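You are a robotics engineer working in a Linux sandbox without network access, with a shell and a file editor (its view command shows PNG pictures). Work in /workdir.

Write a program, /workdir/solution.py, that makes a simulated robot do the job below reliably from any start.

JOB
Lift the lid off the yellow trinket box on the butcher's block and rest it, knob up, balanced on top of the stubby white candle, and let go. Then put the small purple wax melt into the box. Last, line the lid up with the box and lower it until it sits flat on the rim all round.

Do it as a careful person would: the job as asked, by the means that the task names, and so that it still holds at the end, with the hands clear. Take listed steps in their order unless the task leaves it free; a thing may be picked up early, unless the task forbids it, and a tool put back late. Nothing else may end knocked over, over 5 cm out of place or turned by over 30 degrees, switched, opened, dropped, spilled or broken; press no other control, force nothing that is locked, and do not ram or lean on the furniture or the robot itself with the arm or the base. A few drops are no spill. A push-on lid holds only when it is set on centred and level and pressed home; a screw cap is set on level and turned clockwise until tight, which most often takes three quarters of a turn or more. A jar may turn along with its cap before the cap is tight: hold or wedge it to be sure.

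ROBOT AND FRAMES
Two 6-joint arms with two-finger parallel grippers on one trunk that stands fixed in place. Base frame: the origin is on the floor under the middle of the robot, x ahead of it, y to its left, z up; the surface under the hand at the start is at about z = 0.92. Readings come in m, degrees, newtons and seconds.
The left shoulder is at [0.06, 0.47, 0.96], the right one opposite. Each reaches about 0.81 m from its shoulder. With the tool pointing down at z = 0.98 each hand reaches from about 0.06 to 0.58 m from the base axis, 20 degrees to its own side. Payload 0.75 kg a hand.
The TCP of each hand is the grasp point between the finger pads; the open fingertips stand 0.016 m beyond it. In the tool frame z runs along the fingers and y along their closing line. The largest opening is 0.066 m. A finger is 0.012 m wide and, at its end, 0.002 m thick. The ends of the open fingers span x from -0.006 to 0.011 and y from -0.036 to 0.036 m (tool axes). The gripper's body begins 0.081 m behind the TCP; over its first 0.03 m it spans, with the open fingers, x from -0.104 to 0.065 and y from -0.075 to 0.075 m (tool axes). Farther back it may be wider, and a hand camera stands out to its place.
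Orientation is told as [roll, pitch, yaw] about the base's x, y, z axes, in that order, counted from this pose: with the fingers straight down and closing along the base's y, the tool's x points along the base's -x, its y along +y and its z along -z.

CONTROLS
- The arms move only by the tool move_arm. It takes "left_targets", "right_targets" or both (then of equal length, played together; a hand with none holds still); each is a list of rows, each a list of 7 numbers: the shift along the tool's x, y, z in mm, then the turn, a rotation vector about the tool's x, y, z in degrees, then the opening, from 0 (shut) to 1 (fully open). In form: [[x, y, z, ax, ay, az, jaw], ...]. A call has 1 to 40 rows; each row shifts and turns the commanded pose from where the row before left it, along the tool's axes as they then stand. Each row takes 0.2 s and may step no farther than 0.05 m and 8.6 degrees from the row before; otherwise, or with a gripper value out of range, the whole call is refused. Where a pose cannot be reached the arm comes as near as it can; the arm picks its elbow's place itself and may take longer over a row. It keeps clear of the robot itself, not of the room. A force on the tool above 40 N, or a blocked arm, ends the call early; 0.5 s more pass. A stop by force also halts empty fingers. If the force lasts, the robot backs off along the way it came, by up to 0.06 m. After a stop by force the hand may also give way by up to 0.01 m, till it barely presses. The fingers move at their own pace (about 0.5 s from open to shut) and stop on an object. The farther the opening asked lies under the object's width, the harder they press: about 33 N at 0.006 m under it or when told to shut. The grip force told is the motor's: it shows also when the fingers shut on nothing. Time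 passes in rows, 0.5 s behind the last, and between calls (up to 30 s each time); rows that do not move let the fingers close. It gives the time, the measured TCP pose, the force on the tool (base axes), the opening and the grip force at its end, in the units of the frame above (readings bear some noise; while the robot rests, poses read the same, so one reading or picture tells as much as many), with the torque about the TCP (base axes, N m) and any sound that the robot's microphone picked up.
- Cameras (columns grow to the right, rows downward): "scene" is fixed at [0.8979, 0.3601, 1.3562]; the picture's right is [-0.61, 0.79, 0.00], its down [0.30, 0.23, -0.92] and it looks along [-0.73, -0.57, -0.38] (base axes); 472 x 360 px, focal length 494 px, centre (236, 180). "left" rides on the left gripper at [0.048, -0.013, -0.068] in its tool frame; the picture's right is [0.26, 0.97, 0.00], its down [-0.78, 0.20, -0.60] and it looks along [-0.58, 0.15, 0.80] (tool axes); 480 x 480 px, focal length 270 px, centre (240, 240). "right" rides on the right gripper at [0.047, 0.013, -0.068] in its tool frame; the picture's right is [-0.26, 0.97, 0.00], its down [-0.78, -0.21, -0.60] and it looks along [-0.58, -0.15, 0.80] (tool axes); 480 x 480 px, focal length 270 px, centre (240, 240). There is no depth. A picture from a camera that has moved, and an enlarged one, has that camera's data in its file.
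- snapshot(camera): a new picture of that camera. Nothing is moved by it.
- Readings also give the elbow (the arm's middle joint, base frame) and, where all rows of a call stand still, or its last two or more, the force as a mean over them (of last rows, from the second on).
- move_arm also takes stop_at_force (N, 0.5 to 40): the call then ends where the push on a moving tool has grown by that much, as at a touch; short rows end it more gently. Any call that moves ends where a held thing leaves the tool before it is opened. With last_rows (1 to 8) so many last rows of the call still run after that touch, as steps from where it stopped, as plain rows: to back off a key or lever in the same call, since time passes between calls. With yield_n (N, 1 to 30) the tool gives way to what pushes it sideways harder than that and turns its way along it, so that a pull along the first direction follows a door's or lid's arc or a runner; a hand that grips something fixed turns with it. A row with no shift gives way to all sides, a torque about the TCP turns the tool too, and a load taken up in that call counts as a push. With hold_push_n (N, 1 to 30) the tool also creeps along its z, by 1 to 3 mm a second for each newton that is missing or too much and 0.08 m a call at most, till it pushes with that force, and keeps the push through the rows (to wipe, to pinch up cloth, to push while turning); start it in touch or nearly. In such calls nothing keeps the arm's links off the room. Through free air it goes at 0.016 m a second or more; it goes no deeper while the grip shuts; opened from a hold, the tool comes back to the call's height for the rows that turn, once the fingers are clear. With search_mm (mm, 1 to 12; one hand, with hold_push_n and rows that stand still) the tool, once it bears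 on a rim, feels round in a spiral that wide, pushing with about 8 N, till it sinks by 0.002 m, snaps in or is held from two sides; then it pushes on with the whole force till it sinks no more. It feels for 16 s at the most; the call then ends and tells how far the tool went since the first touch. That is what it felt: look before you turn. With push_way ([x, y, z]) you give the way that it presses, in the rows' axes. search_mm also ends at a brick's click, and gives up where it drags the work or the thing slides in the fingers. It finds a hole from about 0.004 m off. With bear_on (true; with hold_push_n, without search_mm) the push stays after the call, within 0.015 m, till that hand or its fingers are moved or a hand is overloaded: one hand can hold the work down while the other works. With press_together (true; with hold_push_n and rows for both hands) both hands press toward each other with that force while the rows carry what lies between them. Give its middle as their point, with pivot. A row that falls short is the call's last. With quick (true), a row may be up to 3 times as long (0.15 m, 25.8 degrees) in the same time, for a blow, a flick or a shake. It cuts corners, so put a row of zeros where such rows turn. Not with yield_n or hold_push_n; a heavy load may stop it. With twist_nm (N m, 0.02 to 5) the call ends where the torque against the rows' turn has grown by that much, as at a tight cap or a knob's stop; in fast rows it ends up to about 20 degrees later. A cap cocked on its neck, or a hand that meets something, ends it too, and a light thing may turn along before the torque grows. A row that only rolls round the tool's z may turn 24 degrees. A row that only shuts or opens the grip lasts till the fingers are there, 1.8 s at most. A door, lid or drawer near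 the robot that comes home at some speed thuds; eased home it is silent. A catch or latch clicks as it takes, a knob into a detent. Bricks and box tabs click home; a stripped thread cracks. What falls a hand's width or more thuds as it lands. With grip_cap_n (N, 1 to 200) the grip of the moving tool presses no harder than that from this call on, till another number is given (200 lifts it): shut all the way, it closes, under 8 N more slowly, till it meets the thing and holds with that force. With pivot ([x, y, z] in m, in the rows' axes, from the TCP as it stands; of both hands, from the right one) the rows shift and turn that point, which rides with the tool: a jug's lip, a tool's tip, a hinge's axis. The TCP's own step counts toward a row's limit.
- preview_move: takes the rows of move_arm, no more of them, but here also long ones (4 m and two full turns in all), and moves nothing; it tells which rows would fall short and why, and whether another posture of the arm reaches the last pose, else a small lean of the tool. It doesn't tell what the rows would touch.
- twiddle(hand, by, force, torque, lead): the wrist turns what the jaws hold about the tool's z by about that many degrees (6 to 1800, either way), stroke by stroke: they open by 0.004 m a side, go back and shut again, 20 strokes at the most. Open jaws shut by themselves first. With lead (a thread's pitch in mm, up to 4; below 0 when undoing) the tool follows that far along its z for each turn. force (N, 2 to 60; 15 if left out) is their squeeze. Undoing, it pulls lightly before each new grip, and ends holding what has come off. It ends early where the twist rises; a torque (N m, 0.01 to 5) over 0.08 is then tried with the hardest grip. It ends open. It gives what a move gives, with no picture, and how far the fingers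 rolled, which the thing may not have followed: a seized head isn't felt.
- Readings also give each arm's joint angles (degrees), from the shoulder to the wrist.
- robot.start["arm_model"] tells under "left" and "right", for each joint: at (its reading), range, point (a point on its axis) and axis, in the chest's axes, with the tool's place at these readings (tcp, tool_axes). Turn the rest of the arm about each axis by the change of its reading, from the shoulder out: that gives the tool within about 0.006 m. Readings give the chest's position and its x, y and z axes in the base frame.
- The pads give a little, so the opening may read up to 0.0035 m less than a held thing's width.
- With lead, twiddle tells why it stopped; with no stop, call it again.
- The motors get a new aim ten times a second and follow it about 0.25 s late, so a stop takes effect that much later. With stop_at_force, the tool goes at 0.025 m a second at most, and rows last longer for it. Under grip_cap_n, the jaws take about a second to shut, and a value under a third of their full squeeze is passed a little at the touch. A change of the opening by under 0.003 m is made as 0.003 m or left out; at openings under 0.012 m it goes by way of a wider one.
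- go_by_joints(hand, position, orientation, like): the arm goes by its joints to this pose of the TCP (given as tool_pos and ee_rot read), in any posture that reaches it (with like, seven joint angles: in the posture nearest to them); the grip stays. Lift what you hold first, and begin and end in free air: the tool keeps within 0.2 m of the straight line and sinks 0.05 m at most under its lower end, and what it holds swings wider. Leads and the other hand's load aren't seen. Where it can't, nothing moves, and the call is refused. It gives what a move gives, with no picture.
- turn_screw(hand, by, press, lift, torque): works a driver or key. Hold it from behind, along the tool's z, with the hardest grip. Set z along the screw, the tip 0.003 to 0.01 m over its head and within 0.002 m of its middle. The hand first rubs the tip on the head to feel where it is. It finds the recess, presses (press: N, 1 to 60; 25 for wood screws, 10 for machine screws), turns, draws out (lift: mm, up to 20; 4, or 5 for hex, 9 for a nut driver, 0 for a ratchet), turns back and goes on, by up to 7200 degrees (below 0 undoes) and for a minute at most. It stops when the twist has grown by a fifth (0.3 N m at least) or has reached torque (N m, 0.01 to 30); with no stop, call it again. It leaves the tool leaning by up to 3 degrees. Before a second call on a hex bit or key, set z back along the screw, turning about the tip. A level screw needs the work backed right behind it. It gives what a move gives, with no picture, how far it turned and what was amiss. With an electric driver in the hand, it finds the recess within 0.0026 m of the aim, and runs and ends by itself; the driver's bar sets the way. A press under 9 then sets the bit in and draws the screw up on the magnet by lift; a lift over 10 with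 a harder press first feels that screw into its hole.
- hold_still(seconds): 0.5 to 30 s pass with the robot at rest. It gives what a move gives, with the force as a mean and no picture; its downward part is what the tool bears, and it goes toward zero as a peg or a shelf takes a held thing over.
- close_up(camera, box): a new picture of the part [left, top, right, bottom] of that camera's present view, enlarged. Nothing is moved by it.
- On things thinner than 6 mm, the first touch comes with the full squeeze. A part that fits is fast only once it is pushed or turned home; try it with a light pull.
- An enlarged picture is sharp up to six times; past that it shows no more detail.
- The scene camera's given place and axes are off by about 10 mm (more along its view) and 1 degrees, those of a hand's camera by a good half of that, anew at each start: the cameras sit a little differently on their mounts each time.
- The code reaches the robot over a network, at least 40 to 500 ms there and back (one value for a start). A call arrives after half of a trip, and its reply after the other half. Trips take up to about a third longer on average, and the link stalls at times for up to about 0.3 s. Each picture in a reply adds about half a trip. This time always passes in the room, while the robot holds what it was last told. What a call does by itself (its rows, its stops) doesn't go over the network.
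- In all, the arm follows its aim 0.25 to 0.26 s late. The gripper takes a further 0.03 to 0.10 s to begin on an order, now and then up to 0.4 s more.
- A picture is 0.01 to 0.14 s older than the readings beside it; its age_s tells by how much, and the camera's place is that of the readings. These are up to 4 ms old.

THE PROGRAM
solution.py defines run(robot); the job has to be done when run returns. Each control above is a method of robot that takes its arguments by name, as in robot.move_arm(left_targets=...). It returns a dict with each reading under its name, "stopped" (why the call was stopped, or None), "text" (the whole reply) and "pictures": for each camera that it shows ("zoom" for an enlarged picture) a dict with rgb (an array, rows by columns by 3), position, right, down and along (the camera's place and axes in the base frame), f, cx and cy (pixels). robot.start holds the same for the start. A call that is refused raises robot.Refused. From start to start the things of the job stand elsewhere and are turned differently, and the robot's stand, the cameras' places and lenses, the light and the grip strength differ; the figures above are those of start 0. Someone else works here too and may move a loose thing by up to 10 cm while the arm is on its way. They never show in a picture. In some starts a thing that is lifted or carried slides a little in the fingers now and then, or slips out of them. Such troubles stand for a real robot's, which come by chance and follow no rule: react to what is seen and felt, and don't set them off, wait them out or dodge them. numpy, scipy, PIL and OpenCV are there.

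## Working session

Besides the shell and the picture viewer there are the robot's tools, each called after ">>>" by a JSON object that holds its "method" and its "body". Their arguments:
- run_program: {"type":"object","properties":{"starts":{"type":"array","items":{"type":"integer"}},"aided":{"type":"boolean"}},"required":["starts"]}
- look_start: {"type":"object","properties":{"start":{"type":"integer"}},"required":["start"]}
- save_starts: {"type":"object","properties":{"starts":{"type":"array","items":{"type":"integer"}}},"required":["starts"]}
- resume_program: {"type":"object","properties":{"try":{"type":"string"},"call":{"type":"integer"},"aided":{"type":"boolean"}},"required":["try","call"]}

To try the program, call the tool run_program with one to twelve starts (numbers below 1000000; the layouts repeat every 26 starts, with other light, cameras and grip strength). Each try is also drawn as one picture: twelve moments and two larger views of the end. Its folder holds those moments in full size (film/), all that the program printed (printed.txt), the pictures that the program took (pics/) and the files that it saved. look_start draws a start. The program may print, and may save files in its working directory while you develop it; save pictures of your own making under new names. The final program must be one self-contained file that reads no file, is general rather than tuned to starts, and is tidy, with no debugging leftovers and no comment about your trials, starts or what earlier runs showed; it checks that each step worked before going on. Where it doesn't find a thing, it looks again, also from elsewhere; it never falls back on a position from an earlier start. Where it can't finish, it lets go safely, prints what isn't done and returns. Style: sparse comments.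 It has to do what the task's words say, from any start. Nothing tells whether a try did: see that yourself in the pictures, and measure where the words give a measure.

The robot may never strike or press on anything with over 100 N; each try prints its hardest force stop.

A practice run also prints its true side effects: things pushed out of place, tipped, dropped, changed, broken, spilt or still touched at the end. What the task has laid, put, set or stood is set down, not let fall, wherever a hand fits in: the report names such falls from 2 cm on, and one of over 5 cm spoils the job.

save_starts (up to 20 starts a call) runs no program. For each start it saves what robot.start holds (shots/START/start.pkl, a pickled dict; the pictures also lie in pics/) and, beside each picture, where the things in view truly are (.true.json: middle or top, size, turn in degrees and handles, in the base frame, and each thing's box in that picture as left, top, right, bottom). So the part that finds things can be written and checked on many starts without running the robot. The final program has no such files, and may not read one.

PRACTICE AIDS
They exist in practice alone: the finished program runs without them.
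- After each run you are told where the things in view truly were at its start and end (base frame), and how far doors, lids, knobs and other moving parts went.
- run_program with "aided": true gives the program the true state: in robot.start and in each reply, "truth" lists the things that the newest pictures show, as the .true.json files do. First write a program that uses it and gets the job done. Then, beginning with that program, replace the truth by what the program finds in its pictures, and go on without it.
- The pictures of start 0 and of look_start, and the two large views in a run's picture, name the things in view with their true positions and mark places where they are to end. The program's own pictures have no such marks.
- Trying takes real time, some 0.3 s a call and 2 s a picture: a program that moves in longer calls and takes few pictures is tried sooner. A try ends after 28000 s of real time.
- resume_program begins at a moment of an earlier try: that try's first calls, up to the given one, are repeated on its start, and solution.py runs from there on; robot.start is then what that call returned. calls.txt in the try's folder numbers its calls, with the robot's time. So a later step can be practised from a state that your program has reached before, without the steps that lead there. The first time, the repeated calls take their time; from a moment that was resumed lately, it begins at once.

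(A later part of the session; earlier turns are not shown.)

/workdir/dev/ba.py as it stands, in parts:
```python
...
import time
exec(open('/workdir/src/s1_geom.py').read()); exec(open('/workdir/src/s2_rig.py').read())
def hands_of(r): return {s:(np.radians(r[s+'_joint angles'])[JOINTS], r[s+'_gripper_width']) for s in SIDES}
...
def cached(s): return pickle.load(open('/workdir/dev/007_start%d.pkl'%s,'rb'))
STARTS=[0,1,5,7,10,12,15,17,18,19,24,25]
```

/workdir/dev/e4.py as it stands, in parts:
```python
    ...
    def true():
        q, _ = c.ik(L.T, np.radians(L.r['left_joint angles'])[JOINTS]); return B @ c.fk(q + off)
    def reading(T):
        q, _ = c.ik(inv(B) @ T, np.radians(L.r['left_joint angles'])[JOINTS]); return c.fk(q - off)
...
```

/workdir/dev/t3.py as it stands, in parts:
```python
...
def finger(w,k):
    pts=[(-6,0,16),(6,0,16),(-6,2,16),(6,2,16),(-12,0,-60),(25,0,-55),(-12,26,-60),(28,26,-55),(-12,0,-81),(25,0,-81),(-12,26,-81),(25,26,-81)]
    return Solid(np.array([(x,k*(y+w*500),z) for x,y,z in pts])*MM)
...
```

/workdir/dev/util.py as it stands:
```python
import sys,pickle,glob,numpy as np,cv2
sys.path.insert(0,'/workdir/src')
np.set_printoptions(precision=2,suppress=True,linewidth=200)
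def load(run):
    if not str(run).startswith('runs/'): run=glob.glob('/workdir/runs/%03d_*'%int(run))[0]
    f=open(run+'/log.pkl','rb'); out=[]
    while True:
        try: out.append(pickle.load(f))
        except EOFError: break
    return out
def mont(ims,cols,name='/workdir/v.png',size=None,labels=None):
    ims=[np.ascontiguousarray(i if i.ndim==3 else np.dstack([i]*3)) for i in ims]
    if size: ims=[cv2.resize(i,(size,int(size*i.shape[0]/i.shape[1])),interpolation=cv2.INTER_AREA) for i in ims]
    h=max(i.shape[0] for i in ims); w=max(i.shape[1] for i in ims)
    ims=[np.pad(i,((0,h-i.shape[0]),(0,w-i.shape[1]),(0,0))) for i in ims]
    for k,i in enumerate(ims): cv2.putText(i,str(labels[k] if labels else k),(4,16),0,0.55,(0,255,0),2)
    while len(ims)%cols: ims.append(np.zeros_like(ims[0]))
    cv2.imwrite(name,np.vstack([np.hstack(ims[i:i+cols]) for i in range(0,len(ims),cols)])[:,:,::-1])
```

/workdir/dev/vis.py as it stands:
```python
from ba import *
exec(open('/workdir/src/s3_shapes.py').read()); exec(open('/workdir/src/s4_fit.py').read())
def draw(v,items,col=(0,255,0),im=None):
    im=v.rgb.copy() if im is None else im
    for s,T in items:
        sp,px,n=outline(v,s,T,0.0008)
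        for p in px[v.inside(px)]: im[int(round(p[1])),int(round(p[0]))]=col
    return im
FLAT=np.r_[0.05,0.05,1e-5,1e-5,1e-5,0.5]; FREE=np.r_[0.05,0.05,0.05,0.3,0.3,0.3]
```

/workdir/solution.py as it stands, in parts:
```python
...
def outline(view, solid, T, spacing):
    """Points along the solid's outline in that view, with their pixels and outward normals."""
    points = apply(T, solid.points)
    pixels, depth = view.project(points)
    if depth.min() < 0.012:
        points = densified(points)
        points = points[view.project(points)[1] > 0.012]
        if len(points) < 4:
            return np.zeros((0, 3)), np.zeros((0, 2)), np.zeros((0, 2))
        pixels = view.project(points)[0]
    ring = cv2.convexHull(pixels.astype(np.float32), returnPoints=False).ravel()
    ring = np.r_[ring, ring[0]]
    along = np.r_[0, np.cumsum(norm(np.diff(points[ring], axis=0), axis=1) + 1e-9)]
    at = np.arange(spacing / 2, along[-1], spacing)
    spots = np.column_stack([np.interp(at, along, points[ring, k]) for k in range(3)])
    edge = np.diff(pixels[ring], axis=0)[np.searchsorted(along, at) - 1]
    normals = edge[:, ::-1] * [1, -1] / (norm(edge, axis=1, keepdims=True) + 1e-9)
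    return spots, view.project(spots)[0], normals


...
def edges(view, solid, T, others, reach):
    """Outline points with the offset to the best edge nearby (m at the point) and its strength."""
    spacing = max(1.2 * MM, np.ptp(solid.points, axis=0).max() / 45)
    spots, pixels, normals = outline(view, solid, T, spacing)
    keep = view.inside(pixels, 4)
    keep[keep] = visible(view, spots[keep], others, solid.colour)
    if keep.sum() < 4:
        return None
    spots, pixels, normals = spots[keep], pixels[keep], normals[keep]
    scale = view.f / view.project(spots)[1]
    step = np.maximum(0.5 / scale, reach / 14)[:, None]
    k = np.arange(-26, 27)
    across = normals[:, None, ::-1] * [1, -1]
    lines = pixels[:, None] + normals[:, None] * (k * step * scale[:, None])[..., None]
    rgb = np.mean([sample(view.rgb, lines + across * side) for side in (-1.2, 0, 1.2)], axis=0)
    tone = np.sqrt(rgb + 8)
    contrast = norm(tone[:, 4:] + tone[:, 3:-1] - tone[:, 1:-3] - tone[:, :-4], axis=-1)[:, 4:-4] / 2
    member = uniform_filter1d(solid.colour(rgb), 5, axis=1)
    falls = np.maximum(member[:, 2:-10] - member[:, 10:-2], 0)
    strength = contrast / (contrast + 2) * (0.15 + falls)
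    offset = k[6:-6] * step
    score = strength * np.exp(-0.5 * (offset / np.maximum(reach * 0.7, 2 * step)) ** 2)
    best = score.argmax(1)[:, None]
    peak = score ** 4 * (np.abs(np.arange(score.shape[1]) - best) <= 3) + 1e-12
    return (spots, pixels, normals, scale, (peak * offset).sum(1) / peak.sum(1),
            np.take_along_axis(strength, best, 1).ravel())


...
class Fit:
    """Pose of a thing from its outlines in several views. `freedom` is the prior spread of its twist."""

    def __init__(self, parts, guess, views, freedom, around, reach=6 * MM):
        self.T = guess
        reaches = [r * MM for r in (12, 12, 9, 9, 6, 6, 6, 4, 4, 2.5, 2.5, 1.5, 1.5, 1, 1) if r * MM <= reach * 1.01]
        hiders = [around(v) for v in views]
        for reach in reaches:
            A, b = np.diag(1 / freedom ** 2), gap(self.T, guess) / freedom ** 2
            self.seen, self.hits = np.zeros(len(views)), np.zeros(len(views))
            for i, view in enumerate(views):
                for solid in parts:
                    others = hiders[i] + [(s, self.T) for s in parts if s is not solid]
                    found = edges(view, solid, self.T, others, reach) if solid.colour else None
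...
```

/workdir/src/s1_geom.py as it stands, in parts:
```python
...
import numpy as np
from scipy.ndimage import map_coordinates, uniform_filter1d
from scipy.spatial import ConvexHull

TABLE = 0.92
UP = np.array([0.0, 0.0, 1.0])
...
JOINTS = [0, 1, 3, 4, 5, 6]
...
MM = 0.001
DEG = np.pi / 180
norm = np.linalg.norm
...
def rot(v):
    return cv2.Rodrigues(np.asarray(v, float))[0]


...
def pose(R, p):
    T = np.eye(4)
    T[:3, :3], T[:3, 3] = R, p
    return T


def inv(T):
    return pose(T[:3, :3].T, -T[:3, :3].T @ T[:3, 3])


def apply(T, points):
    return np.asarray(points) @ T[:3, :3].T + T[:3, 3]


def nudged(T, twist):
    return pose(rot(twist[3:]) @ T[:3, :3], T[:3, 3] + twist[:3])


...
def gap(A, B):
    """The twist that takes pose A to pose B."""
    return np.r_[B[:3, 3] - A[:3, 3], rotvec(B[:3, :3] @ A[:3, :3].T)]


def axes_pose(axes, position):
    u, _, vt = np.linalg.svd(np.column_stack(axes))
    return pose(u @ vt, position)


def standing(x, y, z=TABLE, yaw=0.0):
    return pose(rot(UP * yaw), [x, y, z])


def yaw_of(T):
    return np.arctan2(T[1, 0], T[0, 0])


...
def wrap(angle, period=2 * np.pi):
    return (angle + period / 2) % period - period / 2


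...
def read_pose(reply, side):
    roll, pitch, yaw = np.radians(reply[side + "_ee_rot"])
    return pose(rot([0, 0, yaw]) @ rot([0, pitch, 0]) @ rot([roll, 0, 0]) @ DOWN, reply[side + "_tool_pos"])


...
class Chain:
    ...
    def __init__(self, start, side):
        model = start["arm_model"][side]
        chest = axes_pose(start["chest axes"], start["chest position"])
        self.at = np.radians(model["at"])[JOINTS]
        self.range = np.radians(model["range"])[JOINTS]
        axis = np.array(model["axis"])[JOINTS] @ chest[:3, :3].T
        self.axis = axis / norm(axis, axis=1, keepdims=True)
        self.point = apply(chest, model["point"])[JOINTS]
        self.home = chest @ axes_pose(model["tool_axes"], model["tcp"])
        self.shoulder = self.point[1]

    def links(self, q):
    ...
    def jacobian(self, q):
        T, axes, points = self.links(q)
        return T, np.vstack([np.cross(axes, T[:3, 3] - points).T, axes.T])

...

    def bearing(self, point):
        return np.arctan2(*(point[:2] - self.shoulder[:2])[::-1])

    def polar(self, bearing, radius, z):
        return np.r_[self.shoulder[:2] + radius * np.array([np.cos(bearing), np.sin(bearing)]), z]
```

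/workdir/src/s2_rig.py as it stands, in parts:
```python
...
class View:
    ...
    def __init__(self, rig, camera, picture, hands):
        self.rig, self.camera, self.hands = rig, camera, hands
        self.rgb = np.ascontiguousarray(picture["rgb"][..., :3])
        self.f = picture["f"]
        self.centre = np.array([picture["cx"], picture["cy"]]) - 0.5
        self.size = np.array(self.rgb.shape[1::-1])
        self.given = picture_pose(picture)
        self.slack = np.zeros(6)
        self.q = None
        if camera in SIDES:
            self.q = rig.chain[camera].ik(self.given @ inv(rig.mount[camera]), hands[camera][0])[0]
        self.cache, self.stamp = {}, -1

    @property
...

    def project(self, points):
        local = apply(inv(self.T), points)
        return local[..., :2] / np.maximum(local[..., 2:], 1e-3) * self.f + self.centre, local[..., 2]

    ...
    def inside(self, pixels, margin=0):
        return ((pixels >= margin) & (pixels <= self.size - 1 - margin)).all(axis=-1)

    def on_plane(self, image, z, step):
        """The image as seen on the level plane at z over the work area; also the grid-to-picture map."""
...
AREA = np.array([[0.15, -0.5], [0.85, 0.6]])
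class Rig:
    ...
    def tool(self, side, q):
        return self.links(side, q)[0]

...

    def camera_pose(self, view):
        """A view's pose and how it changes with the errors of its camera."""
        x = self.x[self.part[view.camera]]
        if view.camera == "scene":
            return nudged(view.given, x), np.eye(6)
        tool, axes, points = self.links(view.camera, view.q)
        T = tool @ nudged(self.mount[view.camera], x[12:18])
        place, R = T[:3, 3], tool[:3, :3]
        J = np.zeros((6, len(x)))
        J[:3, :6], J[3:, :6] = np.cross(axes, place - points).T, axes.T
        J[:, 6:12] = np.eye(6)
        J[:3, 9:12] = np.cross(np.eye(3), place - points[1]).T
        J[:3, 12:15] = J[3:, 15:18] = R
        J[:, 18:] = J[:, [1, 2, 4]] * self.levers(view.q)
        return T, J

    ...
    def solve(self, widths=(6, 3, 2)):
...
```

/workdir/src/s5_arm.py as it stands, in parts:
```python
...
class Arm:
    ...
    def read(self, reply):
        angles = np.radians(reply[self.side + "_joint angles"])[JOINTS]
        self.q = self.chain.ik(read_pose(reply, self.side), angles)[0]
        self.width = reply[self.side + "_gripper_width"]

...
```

```bash
cd /workdir && python - <<'EOF'
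import json
for t in json.load(open('shots/0/pics/000_scene.true.json'))['things']: print(t)
s=open('src/s1_geom.py').read()
s=s.replace("from scipy.ndimage import map_coordinates, uniform_filter1d\n","from scipy.linalg import eigvalsh\nfrom scipy.ndimage import uniform_filter1d\n")
s=s.replace('''def standing(x, y''','''def direction(heading, rise):
    return np.array([np.cos(heading) * np.cos(rise), np.sin(heading) * np.cos(rise), np.sin(rise)])


def standing(x, y''')
s=s.replace('''        self.shoulder = self.point[1]
''','''        self.side, self.shoulder = side, self.point[1]
        self.hand = norm(self.home[:3, 3] - self.point[4])
        self.length = norm(self.point[2] - self.point[1]) + norm(self.point[4] - self.point[2])
''')
s=s.replace('''    def bearing(self, point):''','''    def reading(self, reply):
        """The joint angles of a reply, sharpened by its finer tool pose."""
        q = np.radians(reply[self.side + "_joint angles"])[JOINTS]
        T, J = self.jacobian(q)
        weight = np.array([6, 6, 6, 1, 1, 1])
        J *= weight[:, None]
        return q + np.linalg.solve(J.T @ J + np.eye(6), J.T @ (weight * gap(T, read_pose(reply, self.side))))

    def bends(self, T):
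        """Elbow, wrist and the share of its length that the arm stretches, for that tool pose."""
        wrist = T[:3, 3] - self.hand * T[:3, 2]
        reach = wrist - self.shoulder
        span = norm(reach) / self.length
        rise = np.arcsin(reach[2] / norm(reach)) - np.arccos(min(span, 1))
        return wrist - direction(self.bearing(wrist), rise) * self.length / 2, wrist, span

    def bearing(self, point):''')
s=s.replace('''        return np.r_[self.shoulder[:2] + radius * np.array([np.cos(bearing), np.sin(bearing)]), z]''','''        return np.r_[self.shoulder[:2] + radius * direction(bearing, 0)[:2], z]''')
open('src/s1_geom.py','w').write(s)

s=open('src/s2_rig.py').read()
s=s.replace('''        self.cache, self.stamp = {}, -1
''','''        self.stamp = -1
''')
s=s.replace('''    def camera_pose(self, view):''','''    def eye(self, side, q):
        return self.tool(side, q) @ nudged(self.mount[side], self.x[self.part[side]][12:18])

    def camera_pose(self, view):''')
s=s.replace('''        T = tool @ nudged(self.mount[view.camera], x[12:18])
''','''        T = self.eye(view.camera, view.q)
''')
open('src/s2_rig.py','w').write(s)
EOF
cat > src/s3_shapes.py <<'EOF'


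# ---------------------------------------------------------------- shapes

class Solid:
    """A convex part of a thing or of the robot, given in mm."""

    def __init__(self, points, colour=None):
        points = np.asarray(points) * MM
        hull = ConvexHull(points)
        self.points, self.colour = points[hull.vertices], colour
        self.planes = np.unique(hull.equations.round(5), axis=0)
        self.sides = points[hull.simplices[:, [0, 1, 1, 2, 2, 0]].reshape(-1, 2)]

    def skin(self, spacing):
        points = np.vstack([np.linspace(a, b, 2 + int(norm(b - a) / spacing)) for a, b in self.sides])
        return points[np.unique((points / spacing * 2).round(), axis=0, return_index=True)[1]]

    def crossing(self, eye, points, margin):
        """For sight lines through the points: where they enter the solid (1 is the point itself), or inf."""
        rate = (points - eye) @ self.planes[:, :3].T
        t = (margin - self.planes[:, :3] @ eye - self.planes[:, 3]) / np.where(rate == 0, 1e-12, rate)
        enter, leave = np.where(rate < 0, t, -np.inf).max(1), np.where(rate >= 0, t, np.inf).min(1)
        return np.where((enter < leave) & (leave > 0), enter, np.inf)


class Turned(Solid):
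    """A profile of (radius, height) swept round a rectangle with half sides `core`; open above if it has a wall."""

    def __init__(self, profile, colour, core=(0, 0), base=0, wall=0):
        angle = (np.arange(24) + 0.5) * np.pi / 12
        around = np.c_[np.cos(angle), np.sin(angle)]
        rings = [np.c_[np.sign(around) * core + r * around, np.full(24, base + z)] for r, z in profile]
        super().__init__(np.vstack(rings), colour)
        self.core, self.radius, self.wall = np.array(core) * MM, max(r for r, _ in profile) * MM, wall * MM
        self.low, self.high = self.points[:, 2].min(), self.points[:, 2].max()

    def sideways(self, points):
        d = np.abs(points[..., :2]) - self.core
        return norm(np.maximum(d, 0), axis=-1) + np.minimum(d.max(-1), 0) - self.radius

    def distance(self, points):
        side, level = self.sideways(points), np.maximum(points[:, 2] - self.high, self.low - points[:, 2])
        if self.wall:
            side = np.maximum(side, -side - self.wall)
        return np.hypot(np.maximum(side, 0), np.maximum(level, 0)) + np.minimum(np.maximum(side, level), 0)

    def crossing(self, eye, points, margin):
        enter = super().crossing(eye, points, margin)
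        if self.wall:
            mouth = eye + (points - eye) * ((self.high - eye[2]) / (points[:, 2:] - eye[2] + 1e-12))
            enter[np.maximum(self.sideways(mouth), self.sideways(points)) < -self.wall - margin] = np.inf
        return enter


def rounded(radius, low, high, edge):
    angle = np.linspace(0, np.pi / 2, 5)
    r, z = radius - edge + edge * np.cos(angle), edge * np.sin(angle) - edge
    return list(zip(r, low - z)) + list(zip(r, high + z))


def corners(x, y, z):
    return [[a, b, c] for a in x for b in y for c in z]


def ramp(value, low, high):
    return np.clip((value - low) / (high - low), 0, 1)


def yellow(rgb):
    r, g, b = np.moveaxis(rgb, -1, 0)
    hue = (g - b) / np.maximum(r - b, 1)
    bright = ramp(hue, 0.56, 0.68) * ramp(g - b, 25, 55) * ramp(g - r, 25, 10)
    deep = ramp(hue, 0.36, 0.46) * ramp(b / np.maximum(g, 1), 0.42, 0.26) * ramp(r, 25, 50) * ramp(g - r, 0, -8)
    return np.maximum(bright, deep)


def purple(rgb):
    r, g, b = np.moveaxis(rgb, -1, 0)
    return ramp((np.minimum(r, b) - g) / (rgb.max(-1) + 60), 0.03, 0.08)


def white(rgb):
    r, g, b = np.moveaxis(rgb, -1, 0)
    top = rgb.max(-1)
    return ramp(rgb.min(-1) / (top + 1), 0.5, 0.72) * ramp(top, 70, 120) * ramp(g - (r + b) / 2, -7, -2)


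def brown(rgb):
    return ramp(rgb[..., 1], 150, 110) * ramp(rgb[..., 0] - rgb[..., 2], 2, 12) * (1 - yellow(rgb))


def lid_parts(base):
    """Slab, knob and stem, counted from the underside of the plug."""
    return [Turned(rounded(6, 5.4, 18.8, 5.1), yellow, (61.4, 34.2), base),
            Turned(rounded(8.6, 28, 35, 3.4), brown, base=base),
            Turned([(3.8, 18.8), (3.8, 29)], brown, base=base)]


BOX = Turned([(10, 0), (14.4, 4.5), (14.4, 39), (13.4, 40)], yellow, (50.3, 23), wall=4.5)
CANDLE = Turned([(18.9, 0), (18.9, 82.6), (18.2, 84.3), (16.5, 85)], white)
MELT = Turned([(14.5, 0), (16.8, 12.4), (15.8, 13.5)], purple)
LID_SEAT, BOX_FLOOR = 35 * MM, 4 * MM

FINGERTIP = 16 * MM
FINGER = np.array(corners((-6, 6), (0, 2), [16]) + corners((-12, 25), [0], (-55, -81))
                  + corners((-22, 27), (8, 26), (-55, -81)))
FINGERS = [(k, Solid(FINGER * [1, k, 1])) for k in (1, -1)]
PALM = [Solid(corners(*spans)) for spans in (
    ((-24, 24), (-70, 70), (-102, -81)),
    ((-32, 32), (-30, 30), (-225, -100)),
    ((-104, -30), (-28, 28), (-135, -81)),
    ((30, 65), (-30, 30), (-111, -62)))]
LIMB = Solid(corners((-40, 40), (-40, 40), (-30, 330)))
FINGER_SKIN = [(k, finger.skin(4 * MM)) for k, finger in FINGERS]
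PALM_SKIN = np.vstack([part.skin(20 * MM) for part in PALM])


def finger_points(width):
    return np.vstack([skin + [0, k * width / 2, 0] for k, skin in FINGER_SKIN])


def arm_solids(chain, T, width):
    elbow, wrist, _ = chain.bends(T)
    across = direction(chain.bearing(wrist) + np.pi / 2, 0)
    limbs = [(LIMB, axes_pose([across, np.cross(b - a, across), b - a], a))
             for a, b in ((elbow, wrist), (chain.shoulder, elbow))]
    fingers = [(finger, T @ standing(0, k * width / 2, 0)) for k, finger in FINGERS]
    return fingers + [(part, T) for part in PALM] + limbs


class Thing:
    """`freedom` is how far its pose may be off from the last one known, as a twist."""

    def __init__(self, name, parts, freedom):
        self.name, self.parts, self.body, self.T = name, parts, parts[0], None
        self.freedom = np.maximum(np.array(freedom) * ([MM] * 3 + [DEG] * 3), 1e-5)

    def solids(self, T=None):
        return [(part, self.T if T is None else T) for part in self.parts]

    @property
    def centre(self):
        return apply(self.T, UP * (self.body.low + self.body.high) / 2)
EOF
cat > src/s4_fit.py <<'EOF'


# ---------------------------------------------------------------- finding things

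def hull_pixels(view, solid, T):
    """The solid's corners that lie on its outline in that view, in order, and their pixels."""
    points = apply(T, solid.points)
    if view.project(points)[1].min() < 0.008:
        points = apply(T, np.linspace(solid.sides[:, 0], solid.sides[:, 1], 9).reshape(-1, 3))
    pixels, depth = view.project(points)
    points, pixels = points[depth > 0.008], pixels[depth > 0.008]
    if len(points) < 4:
        return points[:0], pixels[:0]
    ring = cv2.convexHull(pixels.astype(np.float32), returnPoints=False).ravel()
    return points[np.r_[ring, ring[0]]], pixels[np.r_[ring, ring[0]]]


def silhouette(view, solids):
    mask = np.zeros(view.rgb.shape[:2], np.uint8)
    for solid, T in solids:
        pixels = hull_pixels(view, solid, T)[1]
        if len(pixels):
            cv2.fillConvexPoly(mask, np.clip(pixels, -3e4, 3e4).round().astype(np.int32), 1)
    return cv2.dilate(mask, np.ones((5, 5))) > 0


def outline(view, solid, T, spacing):
    """Points along the solid's outline in that view, with their pixels and outward normals."""
    points, pixels = hull_pixels(view, solid, T)
    if not len(points):
        return points, pixels, pixels
    along = np.r_[0, np.cumsum(norm(np.diff(points, axis=0), axis=1) + 1e-9)]
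    at = np.arange(spacing / 2, along[-1], spacing)
    spots = np.column_stack([np.interp(at, along, points[:, k]) for k in range(3)])
    edge = np.diff(pixels, axis=0)[np.searchsorted(along, at) - 1]
    return spots, view.project(spots)[0], edge[:, ::-1] * [1, -1] / (norm(edge, axis=1, keepdims=True) + 1e-9)


def visible(eye, spots, solids, colour):
    """Which spots are neither hidden nor seen against something of their own colour."""
    seen = np.ones(len(spots), bool)
    for solid, T in solids:
        local = inv(T)
        t = solid.crossing(apply(local, eye), apply(local, spots), 1.0 * MM if solid.colour else 2.0 * MM)
        seen &= np.isinf(t) if solid.colour is colour else t > 1
    return seen


def sample(image, pixels):
    pixels = pixels.astype(np.float32)
    return cv2.remap(image, pixels[..., 0], pixels[..., 1], cv2.INTER_LINEAR, borderMode=cv2.BORDER_REPLICATE) * 1.0


def edges(view, solid, T, others, reach):
    """Outline points with the offset to the best edge nearby (m at the point) and its strength."""
    spacing = max(1.2 * MM, np.ptp(solid.points, axis=0).max() / 45)
    spots, pixels, normals = outline(view, solid, T, spacing)
    keep = view.inside(pixels, 4)
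    if keep.any():
        keep[keep] = visible(view.T[:3, 3], spots[keep], others, solid.colour)
    if keep.sum() < 4:
        return None
    spots, pixels, normals = spots[keep], pixels[keep], normals[keep]
    scale = view.f / view.project(spots)[1]
    step = np.maximum(0.5 / scale, reach / 14)[:, None]
    k = np.arange(-26, 27)
    across = normals[:, None, ::-1] * [1, -1]
    lines = pixels[:, None] + normals[:, None] * (k * step * scale[:, None])[..., None]
    rgb = np.mean([sample(view.rgb, lines + across * side) for side in (-1.2, 0, 1.2)], axis=0)
    tone = np.sqrt(rgb + 8)
    contrast = norm(tone[:, 4:] + tone[:, 3:-1] - tone[:, 1:-3] - tone[:, :-4], axis=-1)[:, 4:-4] / 2
    member = uniform_filter1d(solid.colour(rgb), 5, axis=1)
    falls = np.maximum(member[:, 2:-10] - member[:, 10:-2], 0)
    strength = contrast / (contrast + 2) * (0.15 + falls)
    offset = k[6:-6] * step
    score = strength * np.exp(-0.5 * (offset / np.maximum(reach * 0.7, 2 * step)) ** 2)
    best = score.argmax(1)[:, None]
    peak = score ** 4 * (np.abs(np.arange(score.shape[1]) - best) <= 3) + 1e-12
    return (spots, pixels, normals, scale, (peak * offset).sum(1) / peak.sum(1),
            np.take_along_axis(strength, best, 1).ravel())


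class Fit:
    """Pose of a thing from its outlines in several views.

    `cover` is how many outline points should show its place along the least seen direction,
    `quality` the share of them that lie on a real edge.
    """

    def __init__(self, thing, guess, views, others, freedom, reach=9):
        self.T = guess
        hiders = [view.robot_solids() + others for view in views]
        for width in [w * MM for w in (14, 14, 11, 9, 9, 6, 6, 4, 4, 2.5, 2.5, 1.5, 1, 1) if w <= reach]:
            rows = [self.measure(view, part, width, around + [s for s in thing.solids(self.T) if s[0] is not part])
                    for view, around in zip(views, hiders) for part in thing.parts]
            J, offset, weight, hit = (np.concatenate(column) for column in zip(*rows))
            A = np.diag(1 / freedom ** 2) + J.T @ (J * weight[:, None])
            self.T = nudged(self.T, np.linalg.solve(A, gap(self.T, guess) / freedom ** 2 + J.T @ (weight * offset)))
        way = J[:, :3][:, freedom[:3] > MM]
        expected = way.T @ way
        self.error = np.sqrt(np.diag(np.linalg.inv(A)))
        self.cover = eigvalsh(expected)[0]
        self.quality = eigvalsh(way[hit].T @ way[hit], expected + 3 * np.eye(len(expected)))[0]

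    def measure(self, view, solid, reach, hiders):
        found = edges(view, solid, self.T, hiders, reach)
        if found is None:
            return np.zeros((0, 6)), np.zeros(0), np.zeros(0), np.zeros(0, bool)
        spots, pixels, normals, scale, offset, strength = found
        way = np.c_[normals, -((pixels - view.centre) * normals).sum(1) / view.f] @ view.T[:3, :3].T
        way /= norm(way, axis=1, keepdims=True)
        noise = np.hypot(0.4 * MM, 0.6 / scale)
        weight = strength / noise ** 2 / (1 + (offset / np.maximum(0.6 * reach, noise)) ** 2) ** 2 / 4
        hit = (np.abs(offset) < 2.2 * noise) & (strength > 0.2)
        return np.c_[way, np.cross(spots - self.T[:3, 3], way)], offset, weight, hit


def candidates(thing, views, others, levels, count=3):
    """The upright poses on those levels at which the views show most of the thing's colour."""
    body, step = thing.body, 4 * MM
    evidence = []
    for view in views:
        vote = 2 * body.colour(cv2.GaussianBlur(view.rgb, (0, 0), 1).astype(np.float32)) - 1
        vote[silhouette(view, view.robot_solids())] = 0
        for solid, T in others:
            vote[silhouette(view, [(solid, T)]) & ((vote > 0) == (solid.colour is body.colour))] = 0
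        evidence.append(vote)
    grid = np.dstack(np.meshgrid(*[np.arange(-20, 21) * step] * 2, [0])).reshape(41, 41, 3)
    found = []
    for level in levels:
        heights = level + body.low + (body.high - body.low) * np.array([0.1, 0.37, 0.63, 0.9])
        total = sum(view.on_plane(vote, z, step)[0] for view, vote in zip(views, evidence) for z in heights)
        for yaw in np.arange(0, np.pi, 10 * DEG) if body.core.any() else [0]:
            side = body.sideways(grid @ rot(UP * yaw))
            score = cv2.filter2D(total, -1, (side < 0).astype(np.float32), borderType=cv2.BORDER_CONSTANT)
            for _ in range(count):
                _, best, _, spot = cv2.minMaxLoc(score)
                found.append((best, standing(*(AREA[0] + np.array(spot) * step), level, yaw)))
                cv2.circle(score, spot, 10, -1e9, -1)
    poses = []
    for score, T in sorted(found, key=lambda item: -item[0]):
        if score > 0 and len(poses) < count and all(norm(gap(T, other)[:3]) > 0.017 for other in poses):
            poses.append(T)
    return poses


def clutter_map(views):
    """Heights over the table, on a 2 mm grid, below which no view looks through to the wood."""
    step, details = 2 * MM, []
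    for view in views:
        grey = cv2.GaussianBlur(np.log(view.rgb.mean(axis=2, dtype=np.float32) + 10), (0, 0), 0.8)
        flat = cv2.GaussianBlur(view.on_plane(grey, TABLE, step)[0], (0, 0), 0.8)
        detail = (flat - cv2.GaussianBlur(flat, (0, 0), 2.5)) * cv2.erode((flat > 2).astype(np.uint8), np.ones((17, 17)))
        details.append(detail / np.sqrt(cv2.blur(detail ** 2, (7, 7)).clip(0) + 1e-5))
    energy = [np.sqrt(cv2.blur(d * d, (11, 11)).clip(0)) for d in details]
    bare = [np.zeros(d.shape, np.uint8) for d in details]
    for i, j in zip(*np.triu_indices(len(views), 1)):
        if views[i].camera != views[j].camera:
            alike = cv2.blur(details[i] * details[j], (11, 11)) > 0.7 * energy[i] * energy[j] + 0.02
            bare[i] |= alike
            bare[j] |= alike
    bare = [cv2.erode(cv2.medianBlur(mask, 15), np.ones((3, 3))) for mask in bare]
    height, filled = np.zeros(bare[0].shape, np.float32), np.ones(bare[0].shape, bool)
    for z in np.arange(1, 11) * 0.01:
        for view, mask in zip(views, bare):
            k = 1 - z / (view.T[2, 3] - TABLE)
            shrink = np.c_[np.eye(2) * k, (view.T[:2, 3] - AREA[0]) / step * (1 - k)]
            filled &= cv2.warpAffine(mask, shrink, mask.shape[::-1], flags=cv2.INTER_NEAREST) == 0
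        height[filled] = z
    return cv2.dilate(height, np.ones((5, 5)))
EOF
python - <<'EOF'
s=open('/workdir/src/s2_rig.py').read()
s=s.replace('''    def project(self, points):''','''    def robot_solids(self):
        return [solid for side, (q, width) in self.hands.items() for solid in arm_solids(
            self.rig.chain[side], self.rig.tool(side, self.q if side == self.camera else q), width)
            if side != self.camera or solid[0] not in PALM]

    def project(self, points):''')
open('/workdir/src/s2_rig.py','w').write(s)
EOF
cat > dev/t9.py <<'EOF'
from vis import *
WIDE=np.r_[[30*MM]*2,1e-5,1e-5,1e-5,0.3]; WR=WIDE*[1,1,1,1,1,1e-4]
for s in STARTS:
    rig,V,T=cached(s); W=rig.views; c=lambda n:np.array(T[n]['centre'][:2])
    closed=Thing('closed',[BOX]+lid_parts(35),[0]*6); candle=Thing('candle',[CANDLE],[0]*6); melt=Thing('melt',[MELT],[0]*6)
    others=[]
    for th,n,fr in ((closed,'yellow trinket box',WIDE),(candle,'stubby candle',WR),(melt,'lavender wax melt',WR)):
        t=time.time(); C=candidates(th,W,others,[TABLE]); t1=time.time()-t; out=[]
        F=[Fit(th,G,W,others,fr,14) for G in C]
        print(s,th.name,'%.1f %.1fs'%(t1,time.time()-t),*['| %s %s y%.1f q%.2f c%.0f'%((G[:2,3]-c(n))/MM,(f.T[:2,3]-c(n))/MM,wrap(yaw_of(f.T),np.pi)/DEG,f.quality,f.cover) for G,f in zip(C,F)])
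        th.T=F[0].T; others+=th.solids()
EOF
python dev/t9.py
```

```text
{'name': 'trinket box lid', 'centre': [0.54, -0.12, 0.972], 'size': [0.136, 0.081, 0.035], 'yaw': 0.0, 'tilt': 0, 'foot_top_z': [0.955, 0.99], 'handles': [[0.54, -0.12, 0.987]], 'box': [67, 260, 180, 330]}
{'name': 'stubby candle', 'centre': [0.385, 0.004, 0.962], 'size': [0.038, 0.038, 0.085], 'yaw': 115.0, 'tilt': 0, 'foot_top_z': [0.92, 1.005], 'box': [252, 242, 279, 306]}
{'name': 'lavender wax melt', 'centre': [0.355, -0.094, 0.927], 'size': [0.035, 0.035, 0.014], 'yaw': 100.0, 'tilt': 0, 'foot_top_z': [0.92, 0.934], 'box': [215, 256, 236, 273]}
{'name': 'yellow trinket box', 'centre': [0.54, -0.12, 0.94], 'size': [0.13, 0.075, 0.04], 'yaw': 0.0, 'tilt': 0, 'foot_top_z': [0.92, 0.96], 'box': [74, 286, 176, 352]}Traceback (most recent call last):
  File "/workdir/dev/t9.py", line 8, in <module>
    t=time.time(); C=candidates(th,W,others,[TABLE]); t1=time.time()-t; out=[]
                     ~~~~~~~~~~^^^^^^^^^^^^^^^^^^^^^
  File "<string>", line 124, in candidates
  File "<string>", line 28, in robot_solids
NameError: name 'arm_solids' is not defined
```

```bash
cd /workdir && python - <<'EOF'
s=open('dev/ba.py').read()
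s=s.replace("exec(open('/workdir/src/s1_geom.py').read()); exec(open('/workdir/src/s2_rig.py').read())","for _f in sorted(glob.glob('/workdir/src/s[0-9]_*.py')): exec(compile(open(_f).read(),_f,'exec'))")
open('dev/ba.py','w').write(s)
s=open('dev/vis.py').read()
s=s.replace("exec(open('/workdir/src/s3_shapes.py').read()); exec(open('/workdir/src/s4_fit.py').read())\n","")
open('dev/vis.py','w').write(s)
EOF
python dev/ba.py > /dev/null; python dev/t9.py
```

```text
0 closed 0.2 4.5s | [2. 0.] [-4.43  2.84] y0.1 q0.92 c749 | [42.  4.] [41.99  3.21] y0.1 q0.02 c656 | [26. -4.] [ 23.   -23.86] y89.7 q0.19 c720
0 candle 0.5 1.8s | [-7. -4.] [-4.84  1.82] y0.0 q0.61 c378 | [ 149. -400.] [ 145.44 -398.05] y0.0 q0.03 c171 | [ 109. -368.] [ 103.38 -368.75] y-0.0 q0.05 c239
0 melt 0.3 1.0s | [-5.  2.] [-4.16  2.06] y0.0 q0.98 c238 | [-205. -262.] [-205. -262.] y0.0 q0.00 c0 | [187. -26.] [187. -26.] y0.0 q0.00 c0
1 closed 0.2 4.6s | [4. 2.] [ 2.57 -0.14] y0.1 q0.95 c819 | [44. -2.] [37.97  0.18] y0.2 q0.01 c784 | [24.  2.] [29.19 26.48] y-88.5 q0.19 c768
1 candle 0.5 1.5s | [ 0. -1.] [ 1.79 -0.46] y0.0 q0.99 c411 | [276. 295.] [276.97 307.11] y-0.0 q0.04 c29 | [300. 331.] [277.57 309.39] y-0.0 q0.03 c27
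1 melt 0.3 0.7s | [2. 1.] [ 3.2  -0.39] y-0.0 q0.99 c247 | [-202.   21.] [-202.   21.] y0.0 q0.00 c0 | [-194.  337.] [-194.  337.] y0.0 q0.00 c0
5 closed 0.2 4.5s | [2. 2.] [ 0.87 -0.09] y-0.2 q0.91 c798 | [42. -2.] [34.35 -0.13] y-0.1 q0.01 c772 | [18. 10.] [17.2  19.32] y-57.3 q0.10 c821
5 candle 0.5 1.6s | [ 0. -0.] [ 0.49 -0.38] y-0.0 q0.82 c510 | [-168. -472.] [-164.14 -468.6 ] y0.0 q0.05 c195 | [-204. -404.] [-202.56 -406.35] y0.0 q0.03 c186
5 melt 0.3 0.7s | [ 2. -1.] [1.75 0.4 ] y-0.0 q0.97 c203 | [-186. -381.] [-186. -381.] y0.0 q0.00 c0 | [-162. -301.] [-162. -301.] y0.0 q0.00 c0
7 closed 0.2 4.5s | [ 4. -2.] [-0.08 -1.4 ] y-0.4 q0.92 c770 | [20. 10.] [13.64 14.67] y-45.1 q0.10 c734 | [40. -2.] [35.15 -1.32] y-0.4 q0.01 c739
7 candle 0.5 1.6s | [-1. -4.] [ 0.47 -1.75] y-0.0 q0.87 c505 | [355. 344.] [370.66 349.31] y-0.0 q0.05 c26 | [351. 304.] [381.84 341.01] y-0.0 q0.04 c27
7 melt 0.3 0.7s | [-1.  1.] [-0.06 -0.58] y0.0 q0.99 c217 | [-209. -155.] [-209. -155.] y0.0 q0.00 c0 | [-149. -155.] [-149. -155.] y0.0 q0.00 c0
10 closed 0.2 4.8s | [16. -2.] [ 9.84 -0.83] y0.2 q0.93 c804 | [56. -6.] [54.04 -0.49] y0.2 q0.01 c782 | [36. -2.] [ 36.81 -27.81] y-89.9 q0.22 c784
10 candle 0.4 1.8s | [ 6. -4.] [ 8.76 -1.77] y0.0 q0.87 c391 | [ -54. -524.] [ -46.41 -525.8 ] y0.0 q0.05 c201 | [ -14. -532.] [  -5.58 -525.85] y0.0 q0.04 c222
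10 melt 0.3 1.2s | [11.  1.] [10.88 -0.51] y0.0 q0.97 c247 | [187. 409.] [187.43 408.91] y0.0 q0.00 c1 | [203. 153.] [203. 153.] y0.0 q0.00 c0
12 closed 0.2 4.3s | [ 8. -2.] [-2.5  -0.92] y-0.2 q0.93 c745 | [40.  2.] [44.   -0.08] y1.3 q0.01 c756 | [-16.   2.] [-13.74  15.88] y71.2 q0.08 c585
12 candle 0.5 1.7s | [-3. -1.] [-2.75 -1.14] y-0.0 q0.95 c377 | [-195. -425.] [-193.65 -419.46] y-0.0 q0.05 c261 | [-243. -437.] [-243.23 -448.42] y0.0 q0.06 c189
12 melt 0.3 0.6s | [0. 0.] [-2.   -0.75] y0.0 q0.98 c172 | [-116.  428.] [-116.  428.] y0.0 q0.00 c0 | [ -88. -280.] [ -88. -280.] y0.0 q0.00 c0
15 closed 0.2 4.7s | [20.  2.] [5.5  1.66] y0.2 q0.97 c807 | [-12.   6.] [1.74 8.98] y40.9 q0.13 c721 | [60.  6.] [65.98  1.75] y-0.4 q0.08 c770
15 candle 0.5 1.5s | [3. 0.] [4.37 0.66] y0.0 q0.99 c257 | [351. 304.] [352.15 308.  ] y0.0 q0.05 c25 | [  23. -536.] [  28.78 -536.34] y0.0 q0.06 c179
15 melt 0.3 1.3s | [8. 1.] [6.11 2.16] y-0.0 q0.95 c449 | [ 24. 101.] [ 24. 101.] y0.0 q0.00 c0 | [-24. 117.] [-24. 117.] y0.0 q0.00 c0
17 closed 0.2 4.7s | [0. 6.] [-2.45  2.03] y0.2 q0.94 c802 | [40.  2.] [36.75  2.35] y0.1 q0.01 c831 | [20. 14.] [23.85 28.57] y-88.0 q0.20 c802
17 candle 0.4 1.6s | [-2.  3.] [-3.38  2.74] y-0.0 q0.88 c628 | [-206. -353.] [-205.71 -358.2 ] y-0.0 q0.01 c96 | [238. 455.] [240.21 464.85] y0.0 q0.04 c20
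17 melt 0.3 0.7s | [ 0. -1.] [-1.1  1.1] y0.0 q0.99 c247 | [-120. -293.] [-120. -293.] y0.0 q0.00 c0 | [-168.  483.] [-168.  483.] y0.0 q0.00 c0
18 closed 0.2 4.3s | [0. 8.] [-1.82  6.82] y0.2 q0.92 c706 | [40. 12.] [24.72  7.14] y0.2 q0.01 c729 | [-28.  12.] [-20.44   6.2 ] y-44.1 q0.04 c741
18 candle 0.5 1.6s | [-2.  7.] [-2.75  6.64] y-0.0 q0.90 c547 | [ 246. -521.] [ 243.4  -519.32] y-0.0 q0.16 c113 | [  10. -437.] [   5.46 -436.47] y-0.0 q0.06 c198
18 melt 0.3 0.7s | [-2.  6.] [-0.74  5.4 ] y0.0 q0.97 c283 | [-162.  286.] [-162.  286.] y0.0 q0.00 c0 | [-162. -166.] [-162. -166.] y0.0 q0.00 c0
19 closed 0.2 4.3s | [ 4. -0.] [ 2.76 -1.87] y-0.3 q0.94 c821 | [44.  4.] [38.85 -1.84] y-0.1 q0.01 c785 | [-12.   8.] [-20.97  24.68] y85.2 q0.27 c595
19 candle 0.5 1.6s | [ 2. -1.] [ 2.67 -2.37] y0.0 q0.89 c479 | [254. 351.] [261.07 363.94] y0.0 q0.01 c39 | [-190. -445.] [-188.24 -443.67] y0.0 q0.05 c127
19 melt 0.3 0.7s | [ 3. -2.] [ 3.11 -1.77] y-0.0 q0.97 c246 | [ -93. -334.] [ -93. -334.] y0.0 q0.00 c0 | [-161.  -82.] [-161.  -82.] y0.0 q0.00 c0
24 closed 0.2 4.4s | [6. 0.] [ 2.75 -1.39] y-0.2 q0.90 c774 | [46. -4.] [41.87 -1.2 ] y-0.2 q0.03 c742 | [-26.   0.] [-22.98  -1.46] y-7.5 q0.03 c740
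24 candle 0.4 1.7s | [ 3. -4.] [ 3.45 -2.13] y-0.0 q0.88 c442 | [  55. -448.] [  50.61 -444.6 ] y-0.0 q0.01 c133 | [  23. -420.] [  24.02 -423.87] y0.0 q0.03 c153
24 melt 0.3 0.7s | [4. 0.] [ 4.03 -0.97] y-0.0 q0.95 c199 | [-188. -292.] [-188. -292.] y0.0 q0.00 c0 | [-176. -240.] [-176. -240.] y0.0 q0.00 c0
25 closed 0.2 4.4s | [ 6. -0.] [1.14 1.26] y-0.1 q0.93 c886 | [46.  4.] [43.52  1.28] y-0.3 q0.01 c738 | [-26.   4.] [1.14 1.26] y-0.1 q0.93 c886
25 candle 0.4 1.8s | [-1. -1.] [1.38 1.24] y0.0 q0.72 c470 | [ 111. -409.] [ 106.18 -413.36] y-0.0 q0.14 c186 | [  99. -357.] [  96.95 -357.17] y-0.0 q0.09 c259
25 melt 0.3 0.8s | [1. 1.] [1.73 1.81] y0.0 q0.94 c246 | [-207. -291.] [-207. -291.] y0.0 q0.00 c0 | [-207. -231.] [-207. -231.] y0.0 q0.00 c0
```

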